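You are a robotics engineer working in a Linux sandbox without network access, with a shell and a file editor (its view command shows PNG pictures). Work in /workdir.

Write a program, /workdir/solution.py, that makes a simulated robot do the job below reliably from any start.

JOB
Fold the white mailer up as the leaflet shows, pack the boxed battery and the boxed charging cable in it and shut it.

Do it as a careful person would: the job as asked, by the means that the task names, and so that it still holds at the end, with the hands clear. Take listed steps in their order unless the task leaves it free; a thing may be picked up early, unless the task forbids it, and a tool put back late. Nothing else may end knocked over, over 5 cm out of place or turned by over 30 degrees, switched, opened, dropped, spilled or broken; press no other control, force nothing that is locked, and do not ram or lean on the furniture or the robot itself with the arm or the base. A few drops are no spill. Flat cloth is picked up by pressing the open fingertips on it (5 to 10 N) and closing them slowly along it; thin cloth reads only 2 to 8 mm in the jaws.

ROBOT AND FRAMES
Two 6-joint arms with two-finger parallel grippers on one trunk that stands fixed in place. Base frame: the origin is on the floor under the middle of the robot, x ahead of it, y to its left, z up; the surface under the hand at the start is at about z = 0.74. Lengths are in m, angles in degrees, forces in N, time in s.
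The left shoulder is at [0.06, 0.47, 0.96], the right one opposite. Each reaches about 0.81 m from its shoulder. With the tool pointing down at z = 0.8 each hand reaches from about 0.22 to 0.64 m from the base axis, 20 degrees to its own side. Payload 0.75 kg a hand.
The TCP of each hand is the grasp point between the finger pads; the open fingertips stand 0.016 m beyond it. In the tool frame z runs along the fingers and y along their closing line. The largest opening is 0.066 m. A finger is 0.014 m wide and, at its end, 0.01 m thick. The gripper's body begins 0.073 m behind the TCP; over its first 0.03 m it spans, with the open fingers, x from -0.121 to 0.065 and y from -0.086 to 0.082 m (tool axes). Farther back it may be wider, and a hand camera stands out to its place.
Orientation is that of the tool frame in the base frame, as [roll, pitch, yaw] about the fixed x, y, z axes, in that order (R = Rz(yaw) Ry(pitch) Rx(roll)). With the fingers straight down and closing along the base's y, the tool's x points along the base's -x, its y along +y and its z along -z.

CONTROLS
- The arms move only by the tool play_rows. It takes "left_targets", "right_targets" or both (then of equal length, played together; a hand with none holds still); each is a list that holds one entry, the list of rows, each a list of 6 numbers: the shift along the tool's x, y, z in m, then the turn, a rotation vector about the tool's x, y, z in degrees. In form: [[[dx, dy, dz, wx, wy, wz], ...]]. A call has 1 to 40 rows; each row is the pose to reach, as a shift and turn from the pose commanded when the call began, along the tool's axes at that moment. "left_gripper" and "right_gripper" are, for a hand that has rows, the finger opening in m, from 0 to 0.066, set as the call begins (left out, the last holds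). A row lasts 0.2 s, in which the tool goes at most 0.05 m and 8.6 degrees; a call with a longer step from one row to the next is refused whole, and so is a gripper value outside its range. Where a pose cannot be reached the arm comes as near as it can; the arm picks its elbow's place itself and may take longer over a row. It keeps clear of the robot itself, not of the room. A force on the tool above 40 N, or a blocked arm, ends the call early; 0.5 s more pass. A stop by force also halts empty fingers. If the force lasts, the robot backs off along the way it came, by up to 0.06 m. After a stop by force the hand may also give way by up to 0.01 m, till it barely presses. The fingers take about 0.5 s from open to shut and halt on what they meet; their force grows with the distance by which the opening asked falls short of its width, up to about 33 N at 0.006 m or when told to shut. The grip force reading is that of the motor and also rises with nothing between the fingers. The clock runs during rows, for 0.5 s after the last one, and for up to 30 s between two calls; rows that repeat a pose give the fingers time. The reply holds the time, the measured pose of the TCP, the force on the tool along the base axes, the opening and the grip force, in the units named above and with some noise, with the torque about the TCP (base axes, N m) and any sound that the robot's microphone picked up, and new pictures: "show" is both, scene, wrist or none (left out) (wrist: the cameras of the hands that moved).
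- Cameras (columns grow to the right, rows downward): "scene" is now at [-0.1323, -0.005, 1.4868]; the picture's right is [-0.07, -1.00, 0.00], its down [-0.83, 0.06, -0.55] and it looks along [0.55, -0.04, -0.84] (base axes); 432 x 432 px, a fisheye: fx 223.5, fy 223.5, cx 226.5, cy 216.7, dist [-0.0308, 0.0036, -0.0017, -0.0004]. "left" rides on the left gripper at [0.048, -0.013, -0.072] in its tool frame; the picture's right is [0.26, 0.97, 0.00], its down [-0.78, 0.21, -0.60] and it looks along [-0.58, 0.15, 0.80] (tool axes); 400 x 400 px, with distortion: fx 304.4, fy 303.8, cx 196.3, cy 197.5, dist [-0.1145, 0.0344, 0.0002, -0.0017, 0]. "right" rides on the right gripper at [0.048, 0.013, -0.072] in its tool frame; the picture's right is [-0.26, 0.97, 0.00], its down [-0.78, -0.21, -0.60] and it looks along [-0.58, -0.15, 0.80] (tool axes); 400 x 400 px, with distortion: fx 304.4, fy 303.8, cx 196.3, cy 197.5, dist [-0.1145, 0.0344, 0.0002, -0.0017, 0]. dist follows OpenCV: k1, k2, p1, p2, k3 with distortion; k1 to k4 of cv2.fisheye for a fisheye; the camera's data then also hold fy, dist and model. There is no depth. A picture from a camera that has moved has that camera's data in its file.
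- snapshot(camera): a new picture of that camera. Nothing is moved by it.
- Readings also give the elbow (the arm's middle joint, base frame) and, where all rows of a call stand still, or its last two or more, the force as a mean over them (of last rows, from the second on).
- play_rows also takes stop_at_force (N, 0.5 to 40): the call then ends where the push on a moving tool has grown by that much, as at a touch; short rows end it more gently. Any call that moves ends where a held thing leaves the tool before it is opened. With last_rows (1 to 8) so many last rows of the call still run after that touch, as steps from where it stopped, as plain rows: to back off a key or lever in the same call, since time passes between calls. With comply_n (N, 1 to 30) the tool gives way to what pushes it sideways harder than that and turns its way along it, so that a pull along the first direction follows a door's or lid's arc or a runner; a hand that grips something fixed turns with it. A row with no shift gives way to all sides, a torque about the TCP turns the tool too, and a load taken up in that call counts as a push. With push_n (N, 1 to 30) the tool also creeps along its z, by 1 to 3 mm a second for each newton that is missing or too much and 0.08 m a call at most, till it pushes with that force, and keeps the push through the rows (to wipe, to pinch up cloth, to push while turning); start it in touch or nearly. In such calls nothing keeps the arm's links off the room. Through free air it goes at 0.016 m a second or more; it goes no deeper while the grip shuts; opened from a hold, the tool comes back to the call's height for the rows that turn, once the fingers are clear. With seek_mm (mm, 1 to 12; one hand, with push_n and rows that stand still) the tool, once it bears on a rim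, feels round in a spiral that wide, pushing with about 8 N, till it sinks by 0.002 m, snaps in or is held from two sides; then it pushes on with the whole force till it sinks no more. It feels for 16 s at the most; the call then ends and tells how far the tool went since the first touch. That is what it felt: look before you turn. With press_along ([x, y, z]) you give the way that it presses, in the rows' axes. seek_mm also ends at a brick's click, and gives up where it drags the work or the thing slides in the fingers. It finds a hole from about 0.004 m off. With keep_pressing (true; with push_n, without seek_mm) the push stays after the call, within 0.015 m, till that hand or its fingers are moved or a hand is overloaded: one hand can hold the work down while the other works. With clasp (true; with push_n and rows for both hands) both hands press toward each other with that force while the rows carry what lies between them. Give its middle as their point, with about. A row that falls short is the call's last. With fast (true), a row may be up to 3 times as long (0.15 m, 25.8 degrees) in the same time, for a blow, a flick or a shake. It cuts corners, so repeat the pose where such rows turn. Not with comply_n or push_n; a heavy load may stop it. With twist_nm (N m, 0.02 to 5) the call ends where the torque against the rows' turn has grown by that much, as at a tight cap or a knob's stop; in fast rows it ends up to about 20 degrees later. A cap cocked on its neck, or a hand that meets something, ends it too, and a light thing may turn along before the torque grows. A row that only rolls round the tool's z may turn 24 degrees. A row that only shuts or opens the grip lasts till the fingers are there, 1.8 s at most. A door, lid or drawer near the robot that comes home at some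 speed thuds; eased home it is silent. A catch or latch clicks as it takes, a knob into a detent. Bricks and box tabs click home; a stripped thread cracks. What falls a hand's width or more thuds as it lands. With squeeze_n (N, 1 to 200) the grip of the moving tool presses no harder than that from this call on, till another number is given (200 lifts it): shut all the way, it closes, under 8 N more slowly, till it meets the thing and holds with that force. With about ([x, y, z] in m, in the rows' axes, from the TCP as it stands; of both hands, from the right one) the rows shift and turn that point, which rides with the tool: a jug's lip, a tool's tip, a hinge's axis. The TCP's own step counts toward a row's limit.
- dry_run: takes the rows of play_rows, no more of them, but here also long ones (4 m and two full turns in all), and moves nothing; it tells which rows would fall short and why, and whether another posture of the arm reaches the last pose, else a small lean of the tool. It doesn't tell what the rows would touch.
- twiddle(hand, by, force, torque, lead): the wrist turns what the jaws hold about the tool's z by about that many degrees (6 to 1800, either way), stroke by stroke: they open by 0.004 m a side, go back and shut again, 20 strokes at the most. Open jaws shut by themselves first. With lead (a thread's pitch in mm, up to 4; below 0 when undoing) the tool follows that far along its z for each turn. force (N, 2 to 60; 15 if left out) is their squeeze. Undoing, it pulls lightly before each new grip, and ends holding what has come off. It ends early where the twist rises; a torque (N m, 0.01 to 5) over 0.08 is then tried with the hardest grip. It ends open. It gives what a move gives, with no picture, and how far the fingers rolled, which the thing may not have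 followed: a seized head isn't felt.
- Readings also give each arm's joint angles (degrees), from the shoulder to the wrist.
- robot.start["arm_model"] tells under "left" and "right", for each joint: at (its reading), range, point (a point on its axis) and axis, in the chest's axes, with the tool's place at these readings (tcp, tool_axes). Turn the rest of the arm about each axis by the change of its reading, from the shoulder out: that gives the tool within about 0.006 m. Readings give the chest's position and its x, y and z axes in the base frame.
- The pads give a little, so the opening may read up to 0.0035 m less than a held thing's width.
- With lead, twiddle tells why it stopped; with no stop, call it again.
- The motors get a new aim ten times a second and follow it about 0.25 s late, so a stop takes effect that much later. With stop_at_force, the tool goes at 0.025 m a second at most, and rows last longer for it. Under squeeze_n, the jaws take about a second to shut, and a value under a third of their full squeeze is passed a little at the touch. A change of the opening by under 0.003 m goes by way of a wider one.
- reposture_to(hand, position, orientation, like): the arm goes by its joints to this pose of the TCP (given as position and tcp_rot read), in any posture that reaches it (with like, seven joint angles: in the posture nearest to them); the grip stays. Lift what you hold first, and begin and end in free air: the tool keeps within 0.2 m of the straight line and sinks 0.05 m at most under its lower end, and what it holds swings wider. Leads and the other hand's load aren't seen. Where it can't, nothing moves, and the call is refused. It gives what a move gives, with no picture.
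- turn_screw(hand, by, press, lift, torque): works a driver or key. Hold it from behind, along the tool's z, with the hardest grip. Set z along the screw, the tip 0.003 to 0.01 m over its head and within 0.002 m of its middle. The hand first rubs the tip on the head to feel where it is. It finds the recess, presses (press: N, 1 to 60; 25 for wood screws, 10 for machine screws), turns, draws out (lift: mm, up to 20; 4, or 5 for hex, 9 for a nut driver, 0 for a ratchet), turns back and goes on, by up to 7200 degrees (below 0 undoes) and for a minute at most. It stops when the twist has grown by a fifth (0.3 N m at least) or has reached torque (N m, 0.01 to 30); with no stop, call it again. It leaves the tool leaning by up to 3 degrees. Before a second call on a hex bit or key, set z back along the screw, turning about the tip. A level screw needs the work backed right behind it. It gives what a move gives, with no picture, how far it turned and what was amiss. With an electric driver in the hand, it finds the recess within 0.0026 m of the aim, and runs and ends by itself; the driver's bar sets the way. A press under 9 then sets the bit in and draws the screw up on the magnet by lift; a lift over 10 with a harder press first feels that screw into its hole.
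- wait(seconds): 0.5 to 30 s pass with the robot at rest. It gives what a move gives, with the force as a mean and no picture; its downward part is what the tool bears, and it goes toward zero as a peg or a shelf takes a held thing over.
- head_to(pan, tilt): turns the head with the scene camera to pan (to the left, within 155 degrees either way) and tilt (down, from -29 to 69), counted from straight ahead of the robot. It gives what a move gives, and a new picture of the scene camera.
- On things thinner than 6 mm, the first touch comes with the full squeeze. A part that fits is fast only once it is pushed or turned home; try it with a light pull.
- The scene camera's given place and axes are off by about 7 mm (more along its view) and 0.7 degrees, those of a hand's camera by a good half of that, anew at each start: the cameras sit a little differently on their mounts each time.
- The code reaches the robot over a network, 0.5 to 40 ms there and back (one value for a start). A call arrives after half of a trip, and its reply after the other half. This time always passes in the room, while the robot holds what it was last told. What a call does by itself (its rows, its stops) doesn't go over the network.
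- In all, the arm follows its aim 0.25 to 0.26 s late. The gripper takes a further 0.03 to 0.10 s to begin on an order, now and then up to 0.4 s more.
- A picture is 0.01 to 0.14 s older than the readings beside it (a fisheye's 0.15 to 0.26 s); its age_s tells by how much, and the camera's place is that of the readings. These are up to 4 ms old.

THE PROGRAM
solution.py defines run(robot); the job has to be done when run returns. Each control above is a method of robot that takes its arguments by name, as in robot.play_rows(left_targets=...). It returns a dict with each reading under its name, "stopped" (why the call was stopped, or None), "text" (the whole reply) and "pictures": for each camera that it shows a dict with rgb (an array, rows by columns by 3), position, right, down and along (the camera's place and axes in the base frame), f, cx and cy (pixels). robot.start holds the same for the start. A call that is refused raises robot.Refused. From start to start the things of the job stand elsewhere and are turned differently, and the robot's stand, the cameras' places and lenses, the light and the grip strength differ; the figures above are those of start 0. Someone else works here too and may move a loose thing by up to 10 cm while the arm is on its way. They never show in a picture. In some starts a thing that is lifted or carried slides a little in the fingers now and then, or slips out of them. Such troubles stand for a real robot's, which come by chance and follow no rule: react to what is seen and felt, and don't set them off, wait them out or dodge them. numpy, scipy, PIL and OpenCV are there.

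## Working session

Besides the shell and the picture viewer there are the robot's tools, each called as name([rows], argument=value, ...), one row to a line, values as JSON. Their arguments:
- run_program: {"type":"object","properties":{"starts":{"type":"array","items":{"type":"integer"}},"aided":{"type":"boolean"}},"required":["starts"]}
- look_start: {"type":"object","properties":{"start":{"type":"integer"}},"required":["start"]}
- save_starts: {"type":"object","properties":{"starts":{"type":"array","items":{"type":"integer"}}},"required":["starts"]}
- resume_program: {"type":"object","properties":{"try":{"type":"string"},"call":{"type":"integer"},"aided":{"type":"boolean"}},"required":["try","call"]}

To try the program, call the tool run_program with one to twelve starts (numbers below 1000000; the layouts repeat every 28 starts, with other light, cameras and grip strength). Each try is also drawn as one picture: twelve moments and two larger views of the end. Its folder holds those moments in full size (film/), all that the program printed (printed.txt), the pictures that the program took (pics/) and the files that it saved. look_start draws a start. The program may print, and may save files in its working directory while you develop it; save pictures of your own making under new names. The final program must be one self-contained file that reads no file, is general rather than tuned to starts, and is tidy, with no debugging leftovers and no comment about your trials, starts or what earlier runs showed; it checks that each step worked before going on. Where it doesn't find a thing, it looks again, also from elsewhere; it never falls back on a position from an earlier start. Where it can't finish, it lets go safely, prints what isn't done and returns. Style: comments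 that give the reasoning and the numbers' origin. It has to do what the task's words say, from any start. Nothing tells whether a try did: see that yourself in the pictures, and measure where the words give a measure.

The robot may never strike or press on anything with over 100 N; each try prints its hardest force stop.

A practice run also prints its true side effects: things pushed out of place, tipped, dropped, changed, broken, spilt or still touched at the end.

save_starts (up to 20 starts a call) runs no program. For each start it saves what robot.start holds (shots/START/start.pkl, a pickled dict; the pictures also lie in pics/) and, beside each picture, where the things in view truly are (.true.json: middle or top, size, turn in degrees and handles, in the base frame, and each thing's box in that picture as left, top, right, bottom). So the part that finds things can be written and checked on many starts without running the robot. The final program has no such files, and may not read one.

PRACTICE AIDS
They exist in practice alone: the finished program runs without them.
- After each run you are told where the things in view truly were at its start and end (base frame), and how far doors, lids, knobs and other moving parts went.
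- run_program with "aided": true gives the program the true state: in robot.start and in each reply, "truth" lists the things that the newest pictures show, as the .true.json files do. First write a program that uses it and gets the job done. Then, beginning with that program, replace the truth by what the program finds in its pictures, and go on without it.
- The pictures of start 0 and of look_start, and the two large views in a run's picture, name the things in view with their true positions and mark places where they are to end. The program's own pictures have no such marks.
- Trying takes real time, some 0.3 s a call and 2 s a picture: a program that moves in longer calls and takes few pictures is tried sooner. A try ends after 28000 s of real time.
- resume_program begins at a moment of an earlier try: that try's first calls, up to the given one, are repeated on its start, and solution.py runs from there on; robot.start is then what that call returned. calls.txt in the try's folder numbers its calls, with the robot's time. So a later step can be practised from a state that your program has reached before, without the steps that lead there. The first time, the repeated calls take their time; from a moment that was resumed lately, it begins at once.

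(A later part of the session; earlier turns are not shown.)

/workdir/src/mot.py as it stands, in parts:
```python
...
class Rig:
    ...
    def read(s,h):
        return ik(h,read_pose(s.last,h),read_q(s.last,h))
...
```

```bash
cd /workdir; sed -n 330,760p solution.py
```

```text
        return joint_room(ik(self.h, T) - self.zero)

    def joints(self, T):
        if self.spare(T) < 0:
            raise Failed(f'the {NAME[self.h]} hand cannot reach a pose')
        return ik(self.h, T) - self.zero

    def command_for(self, q, force):
        """The pose to command so that the soft joints come to rest at q and press with this force. The force readings carry
        up to 15 N of friction, so a light push is better set through the springs than by them."""
        pulled = q + (jacobian(self.h, q).T @ force / STIFFNESS if force.any() else 0)
        self.lag = np.clip(self.lag + (pulled - self.pulled) / 0.1, -1, 1)
        self.q, self.pulled, self.force = q, pulled, force
        sag, friction = droop(q)
        return fk(self.h, pulled - sag + friction * self.lag)


class Rig:
    """Both arms, moved in true poses in the base frame."""

    def __init__(self, robot):
        self.robot, self.last = robot, robot.start
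        self.arm = {h: Arm(h) for h in HANDS}
        self.clicks = 0

    def call(self, name, **args):
        """Calls the robot, keeps its readings and counts the clicks that its microphone hears."""
        try:
            reply = getattr(self.robot, name)(**args)
        except self.robot.Refused as refusal:
            raise Failed(str(refusal))
        if 'left_position' in reply:
            self.last = reply
        self.clicks += ''.join(re.findall('heard:.*', reply['text'])).count('click')
        return reply

    def read_pose(self, h):
        R = Rotation.from_euler('xyz', self.last[NAME[h] + '_tcp_rot'], degrees=True).as_matrix()
        return pose(np.array(self.last[NAME[h] + '_position']) * 1000, R) @ inv(TCP)

    def read_joints(self, h):
        return ik(h, self.read_pose(h))

    def tip(self, h):
        """The hand's true pose, by the calibrated readings."""
        return fk(h, self.read_joints(h) + self.arm[h].zero)

    def width(self, h):
        return self.last[NAME[h] + '_gripper_width'] * 1000

    def reposture(self, h, T):
        """Rows are relative to the robot's commanded pose; this sets that pose to a known one."""
        tcp = T @ TCP
        self.call('reposture_to', hand=NAME[h], position=(tcp[:3, 3] / 1000).tolist(),
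                  orientation=Rotation.from_matrix(tcp[:3, :3]).as_euler('xyz', degrees=True).tolist(),
                  like=list(self.last[NAME[h] + '_joint angles']))
        self.arm[h].adopt(T, self.read_joints(h))

    def resync(self, h):
        """Aims the arm at where it is, without any push."""
        arm = self.arm[h]
        arm.pulled, arm.lag = self.read_joints(h), np.zeros(6)
        self.reposture(h, arm.command_for(arm.pulled, np.zeros(3)))

    def play(self, paths, rest=1, grip=None, **options):
        """paths: for each hand a list of (joints, force), one entry per row. The last is repeated `rest` times."""
        count, first = max(map(len, paths.values())) + rest, 0
        while first < count:
            args, last = dict(options), min(count, first + 40)
            states = {h: [dict(vars(self.arm[h]))] for h in HANDS}
            for h, path in paths.items():
                arm = self.arm[h]
                origin, rows = inv(arm.command @ TCP), []
                for i in range(first, last):
                    T = arm.command_for(*path[min(i, len(path) - 1)])
                    shift, angle = gap(arm.command @ TCP, T @ TCP)
                    # A row may go 50 mm and 8.6 degrees at most.
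                    arm.command = between(arm.command, T, 1 / max(1, shift / 46, angle / 8.3))
                    step = origin @ arm.command @ TCP
                    rows.append(np.r_[step[:3, 3] / 1000, turn_of(step[:3, :3])].tolist())
                    states[h].append(dict(vars(arm)))
                args[NAME[h] + '_targets'] = [rows]
                if grip and h in grip and first == 0:
                    args[NAME[h] + '_gripper'] = grip[h] / 1000
            reply = self.call('play_rows', **args)
            if reply['stopped']:
                # A stop resets the commanded poses, so they are set again: after a collision four rows back along the way.
                # 'The held thing left the tool' also comes when card slides out from between the fingers on purpose; then
                # the rows go on, and it is the grip's width that tells whether a box was lost.
                row = re.search(r'row (\d+)', reply['stopped'])
                row, harmless = int(row[1]) if row else last - first, 'left the tool' in reply['stopped']
                for h in HANDS:
                    state = states[h][int(np.clip(row if harmless else row - 4, 0, len(states[h]) - 1))]
                    self.reposture(h, state['command'])
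                    vars(self.arm[h]).update(state)
                last = first + row
            for h in grip or ():
                self.arm[h].opening = grip[h]
            if reply['stopped'] and not harmless:
                raise Failed(reply['stopped'])
            first = last
        return reply

    def move(self, targets, step=12, push=None, **options):
        """Straight lines through the poses given for each hand, `step` mm a row. push: for each hand the force to press
        with from now on."""
        targets = {h: [T] if np.ndim(T) == 2 else T for h, T in targets.items()}
        at = {h: self.arm[h].aim() for h in targets}
        force = {h: np.array((push or {}).get(h, self.arm[h].force), float) for h in targets}
        paths = {h: [] for h in targets}
        for k in range(max(map(len, targets.values()))):
            to = {h: poses[min(k, len(poses) - 1)] for h, poses in targets.items()}
            shift, angle = np.max([gap(at[h], to[h]) for h in targets], 0)
            rows = int(np.ceil(max(shift / step, angle / 5.5, 0.5) - 0.01))
            for h in targets:
                paths[h] += [(self.arm[h].joints(between(at[h], to[h], (i + 1) / rows)), force[h]) for i in range(rows)]
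            at = to
        return self.play(paths, **options)

    def swing(self, routes, **options):
        """Through the joint positions given for each hand, evenly in the joints and slower at each end."""
        paths = {}
        for h, route in routes.items():
            paths[h] = []
            for a, b in zip([self.arm[h].q] + route, route):
                poses = [fk(h, q) for q in np.linspace(a, b, 11)]
                shift, angle = 10 * np.max([gap(A, B) for A, B in zip(poses, poses[1:])], 0)
                rows = int(max(shift / 35, angle / 7)) + 1
                paths[h] += [(a + (b - a) * min(1, (i + 1) / (rows + 0.3)), np.zeros(3)) for i in range(rows + 1)]
        reply = self.play(paths, **options)
        for h in routes:
            arm = self.arm[h]
            shift, angle = gap(self.tip(h), arm.aim())
            # Sag and friction are known to about 3 mm; a greater miss means that the robot cut a row short.
            if shift > 4 or angle > 2:
                q = arm.q
                self.reposture(h, arm.command)
                reply = self.play({h: [(q, np.zeros(3))]}, **options)
        return reply

    def press(self, h, force):
        """Builds up or takes away a push where the hand is."""
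        arm = self.arm[h]
        return self.play({h: [(arm.q, f) for f in np.linspace(arm.force, force, 5)[1:]]}, rest=0)

    def steady(self, h):
        """Makes a hand hold the mailer still and lightly down. The allowance for friction is taken out, because under it
        the joints would creep on along their last way."""
        self.press(h, -2 * Z)
        self.arm[h].lag = np.zeros(6)
        self.play({h: [(self.arm[h].q, self.arm[h].force)]}, rest=0)

    def grip(self, openings, rest=4, **options):
        return self.play({h: [(self.arm[h].q, self.arm[h].force)] for h in openings}, rest, openings, **options)

    def wait(self, seconds):
        return self.call('wait', seconds=seconds)

    def view(self, h):
        arm, picture = self.arm[h], self.call('snapshot', camera=NAME[h])['pictures'][NAME[h]]
        return View(picture, hand_camera(h, self.read_joints(h), arm.zero, arm.mount))


# ---------------------------------------------------------------- cameras
def camera_in_hand(h):
    """The hand camera's place and axes, as the robot's description gives them."""
    return TCP @ pose([48, 13 * h, -72], turn(Z * (90 + 14.8 * h)) @ turn(X * -36.55))


def hand_camera(h, q, zero, mount):
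    return fk(h, q + zero) @ camera_in_hand(h) @ twist(mount)


def looking(h, eye, at, spin):
    """Pose of the hand that puts its camera at eye, with the point `at` in the picture's upper part, above the fingers."""
    along = unit(np.array(at) - eye)
    right = unit(np.cross(along, [0.01, 0.02, 1]))
    R = np.c_[right, np.cross(along, right), along] @ turn(Z * spin) @ turn(X * -7)
    return pose(eye, R) @ inv(camera_in_hand(h))


class View:
    """A picture and the pose of the camera that took it."""

    def __init__(self, picture, camera=None):
        self.rgb = picture['rgb'].astype(np.float32)
        self.smooth = cv2.GaussianBlur(self.rgb, (0, 0), 0.8) + 1
        self.K = np.array([[picture['f'], 0, picture['cx']], [0, picture['fy'], picture['cy']], [0, 0, 1]])
        self.dist, self.fisheye = np.array(picture['dist'], float), picture['model'] == 'fisheye'
        if camera is None:
            u, _, v = np.linalg.svd(np.c_[picture['right'], picture['down'], picture['along']])
            camera = pose(np.array(picture['position']) * 1000, u @ v)
        self.camera = camera

    def project(self, P, camera=None):
        """The pixels of points in the base frame, by OpenCV's lens models."""
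        x, y, z = np.moveaxis(apply(inv(self.camera if camera is None else camera), P), -1, 0)
        k = self.dist
        if self.fisheye:
            r = np.hypot(x, y) + 1e-9
            t = np.arctan2(r, z)
            scale = t * np.polyval(np.r_[k[3::-1], 1], t * t) / r
            u, v = x * scale, y * scale
        else:
            a, b = x / np.maximum(z, 0.1), y / np.maximum(z, 0.1)
            r2 = np.minimum(a * a + b * b, 2)
            scale = np.polyval([k[4], k[1], k[0], 1], r2)
            u = a * scale + 2 * k[2] * a * b + k[3] * (r2 + 2 * a * a)
            v = b * scale + 2 * k[3] * a * b + k[2] * (r2 + 2 * b * b)
        return np.stack([u, v], -1) * np.diag(self.K)[:2] + self.K[:2, 2]

    def from_above(self, xs, ys, z):
        """The level plane at height z as it would look from straight above."""
        gx, gy = np.meshgrid(xs, ys, indexing='ij')
        return sample(self.rgb, self.project(np.stack([gx, gy, np.full(gx.shape, z)], -1)))


def sample(image, uv):
    uv = np.asarray(uv, np.float32)
    grid = uv if uv.ndim == 3 else uv[None]
    return cv2.remap(image, grid[..., 0], grid[..., 1], cv2.INTER_LINEAR).reshape(uv.shape[:-1] + image.shape[2:])


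def rim_of(outline, step):
    """Points at even steps along an outline."""
    return np.array([a + (b - a) * t for a, b in zip(outline, np.roll(outline, -1, 0))
                     for t in np.linspace(0, 1, int(np.linalg.norm(b - a) / step) + 1, endpoint=False)])


PANEL_RIMS = {name: rim_of(panel[3], 5) for name, panel in PANELS.items()}


def mailer_faces(view, T, folds):
    """The rim of each panel's face toward the camera."""
    faces = []
    for name, F in frames(folds).items():
        side = np.sign(apply(inv(T @ F), view.camera[:3, 3])[2])
        faces.append(apply(T @ F, PANEL_RIMS[name] + side * CARD / 2 * Z))
    return faces


def cover(view, faces, scale=1):
    """The mask of the pixels that the faces cover."""
    mask = np.zeros(np.array(view.rgb.shape[:2]) * scale, np.uint8)
    for face in faces:
        cv2.fillPoly(mask, [np.round(((view.project(face) + 0.5) * scale - 0.5) * 16).astype(np.int32)], 1, shift=4)
    return mask


def silhouette(view, faces):
    """Which of the faces' rim points lie on the silhouette, and the outward normals there."""
    normals, straight = [], []
    for face in faces:
        uv = view.project(face)
        ahead, behind = np.roll(face, -1, 0) - face, face - np.roll(face, 1, 0)
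        straight.append(np.linalg.norm(ahead - behind, axis=1) < 0.01)
        along = np.roll(uv, -1, 0) - np.roll(uv, 1, 0)
        sense = np.sign(cv2.contourArea(uv.astype(np.float32), True))
        normals.append(sense * along[:, ::-1] * [1, -1] / (np.linalg.norm(along, axis=1)[:, None] + 1e-9))
    P, normal, mask = np.concatenate(faces), np.concatenate(normals), cover(view, faces, 3)
    uv = view.project(P)
    inner, near, far = (sample(mask, (uv + normal * d + 0.5) * 3 - 0.5) for d in (-3, 0.9, 4))
    seen = (uv > 4).all(1) & (uv < len(view.rgb) - 5).all(1) & (apply(inv(view.camera), P)[:, 2] > 30)
    keep = np.flatnonzero(np.concatenate(straight) & seen & (inner > near + far))
    return keep, normal[keep]


def trace(colour, uv, normal, reach):
    """How far along each normal the thing's colour ends, to a fraction of a pixel; nan where it does not. An edge counts
    only with the thing's colour on its inside and the ground's on its outside, so fingers that hide it do no harm."""
    s = np.arange(-reach - 3, reach + 3.1, 0.5)
    score, inside, outside = np.moveaxis(sample(colour, uv[:, None] + normal[:, None] * s[:, None]), -1, 0)
    drop = score[:, 4:-8] - score[:, 8:-4]
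    peak = (drop >= np.roll(drop, 1, 1)) & (drop >= np.roll(drop, -1, 1)) & (inside[:, :-12] > 0.5) & (outside[:, 12:] > 0.5)
    peak[:, [0, -1]] = False
    i, k = np.arange(len(uv)), np.clip((drop * peak).argmax(1), 1, drop.shape[1] - 2)
    a, b, c = drop[i, k - 1], drop[i, k], drop[i, k + 1]
    return np.where(peak[i, k] & (b > 2), s[k + 6] + 0.25 * (a - c) / np.minimum(a - 2 * b + c, -1e-6), np.nan)


# x: the parameters; doubt: their standard errors; share: the part of the visible silhouette that lies within 1.5 pixels of
# an edge; index, edge, normal: those points, their edges and the silhouette's normals in the picture.
Fit = namedtuple('Fit', 'x doubt share index edge normal')


def fit_outline(view, colour, model, spread, reaches):
    """Finds the parameters x for which the faces model(x) show the silhouette in the picture. spread: how far each
    parameter may be off; reaches: how many pixels to search for edges in each round. Returns a Fit or None."""
    spread = np.array(spread, float)
    x = np.zeros(len(spread))
    for reach in reaches:
        faces = model(x)
        index, normal = silhouette(view, faces)
        if len(index) < 8:
            return None
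        uv = view.project(np.concatenate(faces)[index])
        offset = trace(colour, uv, normal, reach)
        found = ~np.isnan(offset)
        inside, outside = (sample(colour, uv + d * normal)[:, 1:].sum(1) for d in (-3, 3))
        expected = (found | (inside * outside > 0.5)).sum()
        index, normal, uv, offset = index[found], normal[found], uv[found], offset[found]
        if len(index) < 8:
            return None
        slope = np.array([((view.project(np.concatenate(model(x + 0.01 * e))[index]) - uv) * normal).sum(1) * 100
                          for e in np.eye(len(x))]).T
        # Reweighted least squares: far edges count less and less. 2.5 pixels is taken as an edge's error, which is
        # generous, since neighbouring points err alike.
        step, prior = np.zeros(len(x)), (2.5 / spread) ** 2
        for scale in np.geomspace(reach, reach / 5, 8):
            weight = 1 / (1 + ((offset - slope @ step) / scale) ** 2)
            stiffness = slope.T * weight @ slope + np.diag(prior)
            step = np.linalg.solve(stiffness, slope.T * weight @ offset - prior * x)
        x = x + step
    good = abs(offset - slope @ step) < 1.5
    return Fit(x, 2.5 * np.sqrt(np.diag(np.linalg.inv(stiffness))), good.sum() / expected,
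               index[good], (uv + normal * offset[:, None])[good], normal[good])


def card_colour(view, faces):
    """Per pixel: a score that is positive on card and negative on wood, whether it is card, whether it is wood. White card
    is told by its ratio of blue to red, taken relative to the wood around it, as the cameras' casts differ."""
    red, _, blue = np.moveaxis(view.smooth, -1, 0)
    mask = cover(view, faces)
    around = cv2.dilate(mask, np.ones((61, 61))) > 0
    beside = around & (mask == 0)
    if beside.sum() < 500:
        return np.zeros_like(view.smooth)
    light = red / np.percentile(red[around], 95)
    lit = light > 0.3
    wood, card = np.percentile(np.where(lit, blue / red, 1)[beside], 15), np.percentile((blue / red)[around & lit], 85)
    # Card in the shade takes on the wood's colour, so the threshold comes nearer to the wood's where it is dark. Dark
    # pixels (the hands) and very blue ones (cloth, print) are neither card nor wood.
    score = blue - (wood + 0.02 + 0.12 * light) * red
    return np.dstack([score, lit & (score > 0) & (blue / red < card + 0.2), lit & (score < 0)]).astype(np.float32)


def best_match(scores, cell, corner, kernels_at, yaws):
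    """Slides and turns stencils over maps of the table. Returns the best score and its place."""
    best = (-np.inf, None)
    for yaw in yaws:
        match = sum(cv2.filter2D(np.float32(score), -1, np.float32(kernel), borderType=cv2.BORDER_CONSTANT)
                    for score, kernel in zip(scores, kernels_at(yaw)))
        i, j = np.unravel_index(match.argmax(), match.shape)
        if match[i, j] > best[0]:
            best = (match[i, j], np.array([corner[0] + i * cell, corner[1] + j * cell, yaw], float))
    return best


def stencil(outlines, yaw, cell, size):
    """The outlines, turned by yaw and filled, on a grid with their origin in its middle."""
    shape = np.zeros((2 * size + 1, 2 * size + 1), np.uint8)
    for outline in outlines:
        corners = apply(pose(R=turn(Z * yaw)), outline)[:, 1::-1] / cell + size
        cv2.fillPoly(shape, [np.round(corners * 16).astype(np.int32)], 1, shift=4)
    return shape


def card_map(view, xs, ys):
    """The table from above: 1 on white card, -1 on wood, 0 on anything else."""
    red, _, blue = np.moveaxis(view.from_above(xs, ys, TABLE) + 1, -1, 0)
    middle = np.outer((xs > 250) & (xs < 550), abs(ys) < 350)
    lit = red > 0.55 * np.percentile(red[middle], 70)
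    wood, white = np.percentile((blue / red)[middle & lit], [25, 92])
    return np.clip((blue / red - (wood + white) / 2) / (white - wood) * 3, -1, 1) * lit * (blue / red < white + 0.2)


def find_mailer(view, folds, near, yaws):
    """Score and rough place of the best match for the mailer: card within its outline, wood around it. Standing panels are
    drawn as the camera sees them against the table when the mailer is near the given point."""
    cell, eye = 4, view.camera[:3, 3]
    xs, ys = np.arange(0, 850, cell), np.arange(-550, 550, cell)

    def kernel(yaw):
        faces = mailer_faces(view, mailer_pose([*near, yaw]), folds)
        shape = stencil([eye + (P - eye) * (TABLE - eye[2]) / (P[:, 2:] - eye[2]) - [*near, 0] for P in faces], 0, cell, 78)
        around, rim = cv2.dilate(shape, np.ones((11, 11))) - shape, shape - cv2.erode(shape, np.ones((11, 11)))
        return [(rim / rim.sum() + 0.5 * shape / shape.sum() - 1.5 * around / around.sum()) / 3]
    return best_match([card_map(view, xs, ys)], cell, (xs[0], ys[0]), kernel, yaws)


def table_edge(view):
    """The x at which the table's wood begins."""
    xs, ys = np.arange(170, 560, 2), np.arange(-340, 340, 4)
    wood = (card_map(view, xs, ys) < -0.5).mean(1)
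    return xs[np.argmax(wood > 0.3)]


def fit_mailer(view, place, folds, guesses, reaches):
    """The mailer's place and fold angles in a picture: (place, folds, fit), or None. The expected folds compete with that
    one of the guesses which covers most card and least wood, so a fold that has failed is noticed."""
    def faces(at, angles):
        return mailer_faces(view, mailer_pose(at), angles)

    def refine(start):
        def state(x):
            return place + x[:3], {**start, **{name: start[name] + a for name, a in zip(loose, x[3:])}}
        # Flat and locked panels have no freedom, and the head's camera is too coarse for the angles of the others.
        loose = [name for name, angle in start.items() if angle not in (0, 90) and not view.fisheye]
        fit = fit_outline(view, colour, lambda x: faces(*state(x)), [8, 8, 3] + [3] * len(loose), reaches)
        return fit and (*state(fit.x), fit)
    colour = card_colour(view, faces(place, folds))
    found = refine(folds)
    if guesses:
        vote, at = colour[..., 1] - colour[..., 2], found[0] if found and found[2].share > 0.5 else place
        rivals = [{**folds, **guess} for guess in guesses]
        other = refine(max(rivals, key=lambda angles: (cover(view, faces(at, angles)) * vote).sum()))
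        if not found or other and other[2].share > found[2].share + 0.02:
            return other
    return found


def balanced(image):
    """Takes the camera's colour cast out by bringing the table's wood to its mean colour (red 1.24, blue 0.7 of green)."""
    red, green, blue = np.moveaxis(image, -1, 0)
    wood = (blue < 0.68 * red) & (red > green) & (red < 1.55 * green) & (red > 0.4 * np.percentile(red, 90))
    if wood.mean() < 0.02:
        return image
    return image * np.float32([1.24, 1, 0.7]) / np.median(image[wood] / green[wood, None], 0)


class Item:
    """One of the two small boxes. hand: the one that takes it; place: where it lies, if known; level: the height that it
    lies on; standing: whether it is on its edge; taken: the hand's pose when it last went to take it; grasp: the hand's pose
    in the box's frame."""

    def __init__(self, name, size, hand):
        self.name, self.size, self.hand = name, np.array(size, float), hand
        self.place, self.level, self.standing = None, 0, False
        self.taken, self.grasp, self.packed = None, None, False
        w, l, t = self.size * [0.5, 0.5, 1]
        self.corners = np.array([(x, y, z) for z in (0, t) for x, y in ((-w, -l), (w, -l), (w, l), (-w, l))])
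```

```bash
cd /workdir; sed -n 760,1085p solution.py
```

```text
        self.corners = np.array([(x, y, z) for z in (0, t) for x, y in ((-w, -l), (w, -l), (w, l), (-w, l))])
        self.rims = [rim_of(self.corners[list(face)], 3) for face in
                     ((0, 1, 2, 3), (4, 5, 6, 7), (0, 1, 5, 4), (1, 2, 6, 5), (2, 3, 7, 6), (3, 0, 4, 7))]

    def faces(self, T=None):
        return [apply(mailer_pose(self.place) if T is None else T, rim) for rim in self.rims]

    def ink(self, image):
        """Positive on the box's own colour: green for the battery, and for the cable an orange that is redder than the
        wood."""
        red, green, blue = np.moveaxis(image, -1, 0)
        if self.name == 'battery':
            return green - np.maximum(1.08 * red, 1.05 * blue)
        return np.minimum(red - 1.95 * green + 0.8 * blue, red - 1.15 * np.maximum(green, blue))

    def colour(self, view):
        """Like card_colour, for this box."""
        score, light = self.ink(balanced(view.smooth)), view.smooth.max(2)
        lit = light > 0.25 * np.percentile(view.smooth[..., 0], 80)
        return np.dstack([score, lit & (score > 0.04 * light), lit & (score < 0)]).astype(np.float32)

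    def find(self, view, xs, ys, ruled_out=(), level=0, labelled=0.6):
        """Score and rough place of the best match: the box's colour in its outline, a label in its middle and neither its
        colour nor blue around it. That rules out the green and orange parts on the blue phone board. labelled: how much the
        label counts; the head's camera blurs it."""
        cell = xs[1] - xs[0]
        image = balanced(view.from_above(xs, ys, TABLE + level + self.size[2] * 0.75))
        for x, y, _ in ruled_out:
            image[np.hypot(xs[:, None] - x, ys - y) < 45] = 0
        red, green, blue = np.moveaxis(image + 8, -1, 0)
        score = np.clip((self.ink(image + 8) / (image + 8).max(2) + 0.1) / 0.2, 0, 1)
        bluish = np.clip((blue / red - 1.1) / 0.2, 0, 1) * (blue > green)
        size = int(66 / cell)

        def kernel(yaw):
            label, box, margin, around = (stencil([self.corners[:4] * scale], yaw, cell, size)
                                          for scale in ([0.6, 0.25, 0], [1, 1, 0], [1.15, 1.1, 0], [1.55, 1.35, 0]))
            ink, beside = (box - label) / (box - label).sum(), (around - margin) / (around - margin).sum()
            return ink - labelled * label / label.sum() - beside, -beside
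        return best_match([score, bluish], cell, (xs[0], ys[0]), kernel, range(0, 180, 6))

    def match(self, view, near, level, labelled):
        """Fits its outline in a hand camera's picture: the share that fits, its place and the height of its underside."""
        def model(x):
            return self.faces(shifted(mailer_pose(place + x[:3]), Z * (level + x[3])))
        around = np.arange(-160, 160, 2.)
        score, place = self.find(view, near[0] + around, near[1] + around, (), level, labelled)
        fit = fit_outline(view, self.colour(view), model, [6, 6, 6, 3], (16, 8, 4, 4))
        if fit and score > 0.15 and fit.share > 0.45 and max(fit.doubt[:3]) < 2 and abs(fit.x[3]) < 9:
            return fit.share, place + fit.x[:3], level + fit.x[3]
        return 0, None, 0

    def measure(self, view, near):
        """Updates its place from a hand camera's picture. Returns the height of its underside, or None if it isn't seen."""
        best = max((self.match(view, near, level, 1) for level in {self.level, 0}), key=lambda found: found[0])
        self.standing = False
        # Once handled it may have fallen: label down, onto the mailer's wall or on its edge. That has to fit clearly better.
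        if self.taken is not None and best[0] < 0.8:
            bar = max(best[0] + 0.15, 0.7)
            for box, level in ((self, 0), (self, WALL), (Item(self.name, self.size[::-1], self.hand), 0)):
                other = box.match(view, near, level, 0)
                if other[0] > bar:
                    best, bar, self.standing = other, other[0], box is not self
        if best[1] is None:
            return None
        self.place = best[1]
        return best[2]

    def slip(self, view, T):
        """How far it has shifted and turned in the fingers from the pose T, or None if it is not seen there. The jaws leave
        it free mainly along its length and about their closing line."""
        fit = fit_outline(view, self.colour(view), lambda x: self.faces(T @ twist(x)), [1.5, 8, 4, 8, 2, 4], (40, 20, 10, 5))
        return fit.x if fit and fit.share > 0.4 else None


def survey_postures(job, h, count=6):
    """Postures in which the hand's camera sees the flat blank, with room to everything and as different in each joint as
    can be, since only then the joints' errors can be told apart."""
    rng, options = np.random.default_rng(3), []
    for _ in range(20000):
        at = apply(mailer_pose(job.place), [rng.uniform(-30, 100) * h, rng.uniform(-20, 120), 0])
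        eye = at + rng.uniform([-150, -170, 200], [150, 170, 330])
        T = looking(h, eye, at, rng.uniform(0, 360))
        q = ik(h, T)
        if (joint_room(q) > 6 and T[2, 3] > 850 and T[2, 2] < -0.55 and 250 < T[0, 3] < 500 and abs(q[3]) < 60 and eye[0] > 220
                and job.clearance(h, q, WIDEST) > 50):
            options.append(q)
        if len(options) == 60:
            break
    options, chosen = np.array(options), options[:1]
    while len(chosen) < count:
        apart = np.min([np.linalg.norm((options - q) * [3, 2, 2, 2, 2, 1], axis=1) for q in chosen], 0)
        chosen.append(options[apart.argmax()])
    return sorted(chosen, key=lambda q: q[5])


def blank_edges(view, place, reaches):
    """Points of the flat blank's outline, where the picture shows them and the outline's normals there."""
    T = mailer_pose(place)
    faces = mailer_faces(view, T, {})

    def model(x):
        return [apply(view.camera @ twist(x) @ inv(view.camera), face) for face in faces]
    fit = fit_outline(view, card_colour(view, faces), model, [10, 10, 10, 3, 3, 3], reaches)
    if fit and fit.share > 0.65 and len(fit.index) > 40:
        return apply(inv(T), np.concatenate(faces))[fit.index], fit.edge, fit.normal
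    return None


def calibrate(job):
    """Finds the errors of the joint readings and of the cameras' seats together with the blank's place, by fitting the
    blank's known outline in six pictures from each hand. Returns that place, or None if the pictures disagree."""
    rig, place, shots = job.rig, job.place, []
    for h in HANDS:
        for q in survey_postures(job, h):
            shots.append((h, View(job.travel(h, fk(h, q), show='wrist')['pictures'][NAME[h]]), rig.read_joints(h)))
        job.park(h)
    # Expected errors: 1.5 degrees a joint add up to the 2 to 6 degrees that the robot's description gives for the hand; it
    # gives about 4 mm and 0.4 degrees for the camera.
    spread, x = np.tile([1.5] * 6 + [3, 3, 5, 0.4, 0.4, 0.4], 2), np.zeros(27)

    def camera(x, h, q):
        return hand_camera(h, q, *x[:24].reshape(2, 2, 6)[HANDS.index(h)])

    def errors(x):
        return np.concatenate([x[:24] / spread * 1.5] + [
            ((view.project(apply(mailer_pose(place + x[24:]), P), camera(x, h, q)) - edge) * normal).sum(1)
            for h, view, q, (P, edge, normal) in good])
    for reaches in ((40, 30, 20, 10, 5, 3), (20, 10, 5, 3)):
        good = []
        for h, view, q in shots:
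            view.camera = camera(x, h, q)
            edges = blank_edges(view, place + x[24:], reaches)
            good += [(h, view, q, edges)] if edges else []
        if not good:
            return None
        fit = least_squares(errors, x, loss='soft_l1', f_scale=0.7)
        x = fit.x
    # The edges are good to 0.3 pixels; twice that is left over only if the blank was moved or mistaken.
    if min(sum(shot[0] == h for shot in good) for h in HANDS) < 4 or np.median(abs(fit.fun)) > 0.7:
        return None
    for h, (zero, mount) in zip(HANDS, x[:24].reshape(2, 2, 6)):
        rig.arm[h].zero, rig.arm[h].mount = zero, mount
    return place + x[24:]


# ---------------------------------------------------------------- the job
# At this tilt the head's camera sees the whole table.
HEAD_TILT = 56
# The front and the top of the platform that the arms stand on, as measured on it. The robot refuses poses within 20 mm
# of it. The leaflet stands beyond x = 630 and leans away.
PLATFORM = 172, 826


class Job:
    """What is known of the mailer and the boxes, and moves in the mailer's frame. home: the mailer's working place."""

    def __init__(self, robot):
        self.rig = Rig(robot)
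        self.place, self.home, self.folds = None, None, dict.fromkeys(PANELS, 0)
        # Width, length and height as measured on the boxes; the width is what the jaws close on.
        self.items = [Item('battery', (52, 84, 16), RIGHT), Item('cable', (46, 80, 18), LEFT)]
        self.scene_error = np.eye(4)

    def world(self, T):
        return mailer_pose(self.place) @ np.array(T)

    def where(self, h):
        """The hand's true pose in the mailer's frame."""
        return inv(mailer_pose(self.place)) @ self.rig.tip(h)

    def aim(self, h):
        return inv(mailer_pose(self.place)) @ self.rig.arm[h].aim()

    def move(self, targets, **options):
        return self.rig.move({h: self.world(T) for h, T in targets.items()}, **options)

    def cloud(self):
        """Points all over the mailer, in the base frame."""
        F = frames(self.folds)
        return np.concatenate([apply(mailer_pose(self.place) @ F[name], P) for name, P in PANEL_POINTS.items()])

    def clearance(self, h, q, opening, cloud=None):
        """The hand's room to the other hand, the robot's platform, the leaflet and its joint limits.
        With a cloud of points, also to these and of the fingers to the table."""
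        T = fk(h, q + self.rig.arm[h].zero)
        fingers, body = hand_points(T, opening)
        P, told = np.r_[fingers, body], np.concatenate(hand_points(fk(h, q), opening))
        other = np.concatenate(hand_points(self.rig.arm[-h].aim(), self.rig.arm[-h].opening))
        room = min(np.min(hand_distance(T, opening, other)) - 3, body[:, 2].min() - TABLE - 10,
                   2 * (np.hypot(*np.maximum(told[:, ::2] - PLATFORM, 0).T).min() - 15),
                   (630 + 0.3 * np.clip(P[:, 2] - TABLE, 0, None) - P[:, 0]).min(), 10 * joint_room(q) + 20)
        if cloud is None:
            return room
        return min(np.min(hand_distance(T, opening, cloud), initial=room), fingers[:, 2].min() - TABLE)

    def room(self, h, T, opening, cloud=None):
        return self.clearance(h, ik(h, T) - self.rig.arm[h].zero, opening, cloud)

    def travel(self, h, T, opening=None, **options):
        """Through free air to a pose in the base frame: by the shortest way over poses backed off from both ends and above
        the parking place. Legs are checked only when a shortest way uses them."""
        arm = self.rig.arm[h]
        opening = arm.opening if opening is None else opening
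        cloud = np.concatenate([self.cloud()] + [item.faces()[1] for item in self.items if item.place is not None])
        if opening < arm.opening:
            self.rig.grip({h: opening}, rest=1)
        start, goal = arm.q, arm.joints(T)
        ends = [self.clearance(h, q, arm.opening, cloud) for q in (start, goal)]

        def free(a, b):
            for q in np.linspace(a, b, int(abs(b - a).max() / 3) + 3)[1:]:
                tip = fk(h, q)
                # 25 mm of room, but less near the ends, which lie close to the work.
                need = min(25, *(room - 3 + 0.15 * gap(tip, fk(h, end))[0] for room, end in zip(ends, (start, goal))))
                if self.clearance(h, q, arm.opening, cloud) < need:
                    return False
            return True

        def backed(T):
            poses = [shifted(T, d * way) for d in (40, 90, 150) for way in (-T[:3, 2], Z, unit(Z - h * Y), -h * Y)]
            return [q for q in (ik(h, P) - arm.zero for P in poses) if joint_room(q) > 0]
        nodes = np.array([start, goal] + backed(arm.aim()) + backed(T)
                         + [ik(h, PARK[h]) * [1, 1, 1, 1, 1, 0] + [0, 0, 0, 0, 0, a] for a in (-140, -45, 50, 140)])
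        cost, checked = abs((nodes[:, None] - nodes) * [3, 3, 3, 1, 1, 0.7]).max(2) + 10, set()
        while True:
            length, before = dijkstra(cost, indices=0, return_predecessors=True)
            if np.isinf(length[1]):
                raise Failed(f'no free way for the {NAME[h]} hand')
            route = [1]
            while route[0]:
                route.insert(0, before[route[0]])
            for a, b in zip(route, route[1:]):
                if (a, b) not in checked and not free(nodes[a], nodes[b]):
                    cost[a, b] = cost[b, a] = np.inf
                    break
                checked.add((a, b))
            else:
                break
        reply = self.rig.swing({h: list(nodes[route[1:]])}, **options)
        if opening > arm.opening:
            self.rig.grip({h: opening}, rest=1)
        return reply

    def approach(self, h, T, opening, way=Z * 25):
        """To the point from which the pose T is to be entered."""
        self.travel(h, self.world(shifted(T, way)), opening)

    def hold(self, h, x, y, lean, opening=0, force=12):
        """Presses the fingertips on the flat card. Open, they also keep it from turning."""
        R = tilt(h, *lean)
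        T = pose([h * x, y, CARD + tip_reach(R, Z, opening)], R)
        self.approach(h, T, opening)
        self.move({h: [shifted(T, Z * 8), shifted(T, Z * 3), T]}, step=8, rest=0)
        self.rig.press(h, -force * Z)

    def let_go(self, h, way=Z * 25):
        self.rig.press(h, 0 * Z)
        self.move({h: shifted(self.aim(h), way)})

    def park(self, *hands):
        for h in hands:
            if gap(self.rig.arm[h].aim(), PARK[h])[0] > 1:
                self.travel(h, PARK[h])

    def scene(self):
        view = View(self.rig.call('snapshot', camera='scene')['pictures']['scene'])
        view.camera = self.scene_error @ view.camera
        return view

    def scenes(self):
        """Pictures of the head's camera: straight ahead and, for as long as more are asked for, turned aside."""
        yield self.scene()
        for pan in (20, -20):
            self.rig.call('head_to', pan=pan, tilt=50)
            view = self.scene()
            self.rig.call('head_to', pan=0, tilt=HEAD_TILT)
            yield view

    def sight(self, guesses=()):
        """Finds the mailer anywhere on the table with the head's camera, to a few mm."""
        near, yaws = (350, 0), range(-180, 180, 3)
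        if self.place is not None:
            near, yaws = self.place[:2], self.place[2] + np.arange(-45, 46, 3)
        for view in self.scenes():
            for guess in [{}, *guesses[::len(guesses) // 5 + 1]]:
                folds = {**self.folds, **guess}
                score, place = find_mailer(view, folds, near, yaws)
                found = fit_mailer(view, place, folds, [], (5, 3, 2))
                if found and score > 0.35 and found[2].share > 0.6:
                    self.place, self.folds = found[:2]
                    return
        raise Failed('the mailer is not to be seen')

    def look(self, h, guesses=()):
        """Measures the mailer's place and its folds with hand h's camera, to 1 or 2 mm, and returns the picture. It tries
        two viewpoints, and both again after a search with the head."""
        expected = self.place
        for attempt, (x, y, z, spin) in enumerate([(130, -40, 185, 150), (150, -20, 215, 165)] * 2):
            if attempt == 2:
                self.sight(guesses)
                # Twice the head camera's error: the step then has to begin anew, from the working place.
                if any(abs(self.place - expected) > [20, 20, 10]):
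                    raise Failed('the mailer has been moved')
            self.travel(h, self.world(pose([h * x, y, z], tilt(h, 0, 0, spin))), WIDEST)
            view = self.rig.view(h)
            found = fit_mailer(view, self.place, self.folds, guesses, (24, 12, 6, 3))
            if found and found[2].share > 0.55 and max(found[2].doubt[:3]) < 2:
                self.place, self.folds = found[:2]
                return view
        raise Failed('the mailer does not look as it should')


# ---------------------------------------------------------------- laying out
def set_up(job):
    """Finds the flat mailer, calibrates the arms and the head's camera on it and chooses its working place."""
    for h in HANDS:
        job.rig.reposture(h, PARK[h])
    job.rig.call('head_to', pan=0, tilt=HEAD_TILT)
    job.sight()
    for _ in range(3):
        before = job.place
        place = calibrate(job)
        job.sight()
        # The calibration holds only if the blank lay still throughout.
        if place is not None and max(abs(job.place - before)) < 2.5:
```

```bash
cd /workdir; python3 -m pyflakes solution.py 2>&1 | head; grep -n "say(\|audit(\|note_\|check_hands\|truth\|open(" solution.py | head; python3 - <<'E'
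import ast,re
src=open('/workdir/solution.py').read()
t=ast.parse(src)
names=[n.name for n in ast.walk(t) if isinstance(n,(ast.FunctionDef,ast.ClassDef))]
for n in ast.walk(t):
    if isinstance(n,ast.Assign):
        for x in ast.walk(n):
            if isinstance(x,ast.Name) and isinstance(x.ctx,ast.Store): names.append(x.id)
for n in sorted(set(names)):
    if len(re.findall(r'\b'+n+r'\b',src))<2: print('unused',n)
E
sed -n '/^def draw/,/^def holds/p' solution.py
```

```text
python3.13: No module named pyflakes
unused run
def draw(job, item, grasp):
    """Draws a box along with the fingertips pressed on its top: in the mailer to 6 mm inside the free floor, else toward the
    open table. One that stands on its edge is drawn crosswise, which lays it flat."""
    h, inside = item.hand, in_tray(job, item)
    if inside:
        # The card slides on the table more easily than the box does on the card, so the other hand holds the mailer.
        job.park(h)
        hold_front(job, -h, 58)
        corners, (low, high) = corners_in_mailer(job, item), FREE_FLOOR + [[6], [-6]]
        way = mailer_pose(job.place)[:3, :2] @ (np.maximum(low - corners.min(0), 0) + np.minimum(high - corners.max(0), 0))
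    else:
        way = 70 * unit([job.home[0] + 50 - item.place[0], -280 * h - item.place[1], 0])
    if item.standing:
        across = mailer_pose(item.place)[:3, 0]
        way = 40 * across * np.sign(across @ way or across[1] * h)
    top = grasp[:3, 3] + Z * (item.size[0 if item.standing else 2] - GRASP[2, 3])

    def merit(T):
        return min(min(job.room(h, P, 0, job.cloud()), job.room(h, P, 0) - 20)
                   for P in (T, shifted(T, way), shifted(T, Z * 50)))
    leans = [(side, back, spin) for side in (0, 12, 28) for back in (-12, -25, 10, 22) for spin in (-90, 0, 90)]
    T = max((pose(top + Z * tip_reach(R, Z), R) for R in (turn(Z * job.place[2]) @ tilt(h, *lean) for lean in leans)), key=merit)
    job.travel(h, shifted(T, Z * 50), 0)
    job.rig.move({h: [shifted(T, Z * 8), T]}, step=8)
    job.rig.press(h, -4 * Z)
    # Under the friction the soft arm trails its aim by up to 6 mm.
    job.rig.move({h: shifted(T, way + 6 * unit(way))}, step=4, rest=3)
    job.let_go(h, Z * 50)
    if inside:
        unpinch(job, -h)


def holds(job, item):
```

run_program(starts=[57,3001,70010,612346,20,21,22,23,24,25,26,27], aided=false)

```text
start 57: the program ran to its end; ended at 992 s after 398 calls; force stops 0; side effects: none; picture: runs/083_start57/film.png
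truly, at the start (base frame, m): white mailer middle [0.297, -0.115, 0.741], turned -110.0 degrees; boxed battery middle [0.449, -0.423, 0.748], turned -97.0 degrees; white mailer inside top [0.301, -0.116, 0.742], turned -110.0 degrees; boxed charging cable middle [0.31, 0.158, 0.749], turned 93.0 degrees; white mailer left wall top middle [0.35, 0.027, 0.741], turned to 0.0 degrees (shut 90.0, open 0.0); white mailer left outer wall middle [0.339, -0.002, 0.741], turned to -0.0 degrees (shut 90.0, open 0.0); white mailer left inner wall middle [0.361, 0.056, 0.741], turned to 0.0 degrees (shut 90.0, open 0.0); white mailer left back ear middle [0.412, -0.038, 0.741], turned to 0.0 degrees (shut 90.0, open 0.0); white mailer left front ear middle [0.26, 0.018, 0.741], turned to -0.0 degrees (shut 90.0, open 0.0); white mailer right inner wall middle [0.234, -0.286, 0.741], turned to 0.0 degrees (shut 90.0, open 0.0); white mailer left lid wing middle [0.489, -0.075, 0.741], turned to 0.0 degrees (shut 90.0, open 0.0); white mailer back wall middle [0.375, -0.144, 0.741], turned to -0.0 degrees (shut 90.0, open 0.0); white mailer right back ear middle [0.334, -0.248, 0.741], turned to 0.0 degrees (shut 90.0, open 0.0); white mailer right wall top middle [0.245, -0.257, 0.741], turned to 0.0 degrees (shut 90.0, open 0.0); white mailer front wall middle [0.22, -0.086, 0.741], turned to 0.0 degrees (shut 90.0, open 0.0); white mailer right outer wall middle [0.256, -0.227, 0.741], turned to -0.0 degrees (shut 90.0, open 0.0)
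truly, at the end (base frame, m): white mailer middle [0.347, -0.001, 0.741], turned -89.0 degrees; boxed battery middle [0.35, -0.046, 0.75], turned 92.0 degrees; white mailer inside top [0.351, -0.001, 0.742], turned -89.0 degrees; boxed charging cable middle [0.35, 0.032, 0.751], turned -89.0 degrees; folded blue t-shirt middle [0.405, 0.496, 0.769], turned -89.0 degrees; folded blue t-shirt middle [0.411, 0.488, 0.749], turned -91.0 degrees; replacement screen middle [0.305, -0.583, 0.754], turned -90.0 degrees; pressure plate middle [0.465, -0.583, 0.757], turned -90.0 degrees; purple phone middle [0.305, -0.675, 0.757], turned -90.0 degrees; white mailer right wall top middle [0.348, -0.09, 0.799], turned to 91.6 degrees (shut 90.0, open 0.0); white mailer left wall top middle [0.346, 0.087, 0.799], turned to 89.7 degrees (shut 90.0, open 0.0); phone board middle [0.385, -0.675, 0.746], turned -90.0 degrees; white mailer left outer wall middle [0.346, 0.09, 0.77], turned to 89.5 degrees (shut 90.0, open 0.0); white mailer right inner wall middle [0.348, -0.087, 0.77], turned to 87.7 degrees (shut 90.0, open 0.0); white mailer right lid wing middle [0.35, -0.082, 0.777], turned to 94.8 degrees (shut 90.0, open 0.0); white mailer left lid wing middle [0.349, 0.079, 0.777], turned to 96.2 degrees (shut 90.0, open 0.0)
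truly, parts that move: white mailer left wall top turns from 90 (shut) to 0 (open) degrees: 0 at the start, 0 to 100.6 on the way, 89.7 at the end; white mailer left outer wall turns from 90 (shut) to 0 (open) degrees: -0 at the start, -0.5 to 90.4 on the way, 89.5 at the end; white mailer left inner wall turns from 90 (shut) to 0 (open) degrees: 0 at the start, 0 to 108.5 on the way, 89.6 at the end; white mailer left back ear turns from 90 (shut) to 0 (open) degrees: 0 at the start, -71.9 to 147.6 on the way, 89.4 at the end; white mailer left front ear turns from 90 (shut) to 0 (open) degrees: -0 at the start, -27.7 to 145.6 on the way, 89.5 at the end; white mailer right inner wall turns from 90 (shut) to 0 (open) degrees: 0 at the start, 0 to 107.7 on the way, 87.7 at the end; white mailer left lid wing turns from 90 (shut) to 0 (open) degrees: 0 at the start, 0 to 164.3 on the way, 96.2 at the end; white mailer back wall turns from 90 (shut) to 0 (open) degrees: -0 at the start, -0.1 to 103.4 on the way, 87.2 at the end
The mailer is folded, packed and shut.

start 3001: the program ran to its end; ended at 965 s after 369 calls; force stops 0; side effects: none; picture: runs/083_start3001/film.png
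truly, at the start (base frame, m): white mailer middle [0.304, -0.008, 0.741], turned -81.0 degrees; boxed battery middle [0.323, -0.343, 0.748], turned 127.0 degrees; white mailer inside top [0.308, -0.008, 0.742], turned -81.0 degrees; boxed charging cable middle [0.296, 0.302, 0.749], turned 161.0 degrees; white mailer right inner wall middle [0.331, -0.188, 0.741], turned to 0.0 degrees (shut 90.0, open 0.0); white mailer right wall top middle [0.326, -0.158, 0.741], turned to 0.0 degrees (shut 90.0, open 0.0); white mailer right outer wall middle [0.321, -0.127, 0.741], turned to -0.0 degrees (shut 90.0, open 0.0); white mailer right back ear middle [0.4, -0.107, 0.741], turned to 0.0 degrees (shut 90.0, open 0.0); white mailer right front ear middle [0.24, -0.131, 0.741], turned to -0.0 degrees (shut 90.0, open 0.0); white mailer right lid wing middle [0.483, -0.087, 0.741], turned to 0.0 degrees (shut 90.0, open 0.0); white mailer left outer wall middle [0.286, 0.11, 0.741], turned to -0.0 degrees (shut 90.0, open 0.0); white mailer left wall top middle [0.281, 0.141, 0.741], turned to 0.0 degrees (shut 90.0, open 0.0); white mailer left front ear middle [0.207, 0.09, 0.741], turned to -0.0 degrees (shut 90.0, open 0.0); white mailer left inner wall middle [0.277, 0.172, 0.741], turned to 0.0 degrees (shut 90.0, open 0.0); white mailer left back ear middle [0.367, 0.114, 0.741], turned to 0.0 degrees (shut 90.0, open 0.0); white mailer front wall middle [0.222, -0.02, 0.741], turned to 0.0 degrees (shut 90.0, open 0.0)
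truly, at the end (base frame, m): white mailer middle [0.327, -0.004, 0.741], turned -86.0 degrees; boxed battery middle [0.338, -0.051, 0.75], turned -80.0 degrees; white mailer inside top [0.331, -0.004, 0.742], turned -86.0 degrees; boxed charging cable middle [0.328, 0.025, 0.751], turned -85.0 degrees; replacement screen middle [0.305, -0.533, 0.754], turned -90.0 degrees; folded blue t-shirt middle [0.405, 0.546, 0.769], turned -89.0 degrees; folded blue t-shirt middle [0.411, 0.538, 0.749], turned -91.0 degrees; pressure plate middle [0.465, -0.533, 0.757], turned -90.0 degrees; purple phone middle [0.305, -0.625, 0.757], turned -90.0 degrees; phone board middle [0.385, -0.625, 0.746], turned -90.0 degrees; foam pad middle [0.465, -0.625, 0.755], turned -90.0 degrees; white mailer right wall top middle [0.334, -0.093, 0.799], turned to 91.4 degrees (shut 90.0, open 0.0); white mailer left wall top middle [0.321, 0.084, 0.799], turned to 89.1 degrees (shut 90.0, open 0.0); white mailer right inner wall middle [0.334, -0.09, 0.77], turned to 87.9 degrees (shut 90.0, open 0.0); white mailer right lid wing middle [0.337, -0.085, 0.777], turned to 94.5 degrees (shut 90.0, open 0.0); white mailer right back ear middle [0.366, -0.091, 0.77], turned to 89.4 degrees (shut 90.0, open 0.0)
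truly, parts that move: white mailer right inner wall turns from 90 (shut) to 0 (open) degrees: 0 at the start, 0 to 105.3 on the way, 87.9 at the end; white mailer right wall top turns from 90 (shut) to 0 (open) degrees: 0 at the start, -0.5 to 103.3 on the way, 91.4 at the end; white mailer right outer wall turns from 90 (shut) to 0 (open) degrees: -0 at the start, -4.5 to 90.5 on the way, 89.5 at the end; white mailer right back ear turns from 90 (shut) to 0 (open) degrees: 0 at the start, -19.5 to 145.9 on the way, 89.4 at the end; white mailer right front ear turns from 90 (shut) to 0 (open) degrees: -0 at the start, -23.2 to 148.1 on the way, 89.5 at the end; white mailer right lid wing turns from 90 (shut) to 0 (open) degrees: 0 at the start, 0 to 162.1 on the way, 94.5 at the end; white mailer left outer wall turns from 90 (shut) to 0 (open) degrees: -0 at the start, -0.1 to 90.7 on the way, 89.5 at the end; white mailer left wall top turns from 90 (shut) to 0 (open) degrees: 0 at the start, -0.1 to 103.1 on the way, 89.1 at the end
The mailer is folded, packed and shut.

start 70010: the program ran to its end; ended at 997 s after 380 calls; force stops 0; side effects: none; picture: runs/083_start70010/film.png
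truly, at the start (base frame, m): white mailer middle [0.405, -0.083, 0.741], turned -123.0 degrees; boxed battery middle [0.5, -0.357, 0.748], turned 164.0 degrees; white mailer inside top [0.408, -0.085, 0.742], turned -123.0 degrees; boxed charging cable middle [0.536, 0.292, 0.749], turned 81.0 degrees; white mailer right lid wing middle [0.487, -0.26, 0.741], turned to 0.0 degrees (shut 90.0, open 0.0); white mailer right back ear middle [0.412, -0.221, 0.741], turned to 0.0 degrees (shut 90.0, open 0.0); white mailer left front ear middle [0.397, 0.055, 0.741], turned to -0.0 degrees (shut 90.0, open 0.0); white mailer front wall middle [0.336, -0.039, 0.741], turned to 0.0 degrees (shut 90.0, open 0.0); white mailer lid middle [0.542, -0.172, 0.741], turned to -0.0 degrees (shut 90.0, open 0.0); white mailer tuck flap middle [0.608, -0.214, 0.741], turned to -0.0 degrees (shut 90.0, open 0.0); white mailer left outer wall middle [0.47, 0.018, 0.741], turned to -0.0 degrees (shut 90.0, open 0.0); white mailer left wall top middle [0.487, 0.044, 0.741], turned to 0.0 degrees (shut 90.0, open 0.0); white mailer right inner wall middle [0.306, -0.236, 0.741], turned to 0.0 degrees (shut 90.0, open 0.0); white mailer right outer wall middle [0.339, -0.184, 0.741], turned to -0.0 degrees (shut 90.0, open 0.0); white mailer back wall middle [0.474, -0.128, 0.741], turned to -0.0 degrees (shut 90.0, open 0.0); white mailer left inner wall middle [0.503, 0.07, 0.741], turned to 0.0 degrees (shut 90.0, open 0.0)
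truly, at the end (base frame, m): white mailer middle [0.344, -0.002, 0.741], turned -87.0 degrees; boxed battery middle [0.351, -0.047, 0.75], turned -82.0 degrees; white mailer inside top [0.348, -0.002, 0.742], turned -87.0 degrees; boxed charging cable middle [0.346, 0.026, 0.751], turned 93.0 degrees; replacement screen middle [0.355, -0.533, 0.754], turned -90.0 degrees; folded blue t-shirt middle [0.455, 0.546, 0.769], turned -89.0 degrees; folded blue t-shirt middle [0.461, 0.538, 0.749], turned -91.0 degrees; purple phone middle [0.355, -0.625, 0.757], turned -90.0 degrees; pressure plate middle [0.515, -0.533, 0.757], turned -90.0 degrees; phone board middle [0.435, -0.625, 0.746], turned -90.0 degrees; white mailer left wall top middle [0.339, 0.087, 0.799], turned to 90.0 degrees (shut 90.0, open 0.0); white mailer right wall top middle [0.349, -0.09, 0.799], turned to 88.8 degrees (shut 90.0, open 0.0); white mailer left outer wall middle [0.339, 0.089, 0.77], turned to 89.5 degrees (shut 90.0, open 0.0); white mailer left lid wing middle [0.342, 0.078, 0.778], turned to 96.4 degrees (shut 90.0, open 0.0); white mailer right inner wall middle [0.349, -0.088, 0.771], turned to 90.5 degrees (shut 90.0, open 0.0); white mailer right lid wing middle [0.351, -0.083, 0.777], turned to 93.1 degrees (shut 90.0, open 0.0)
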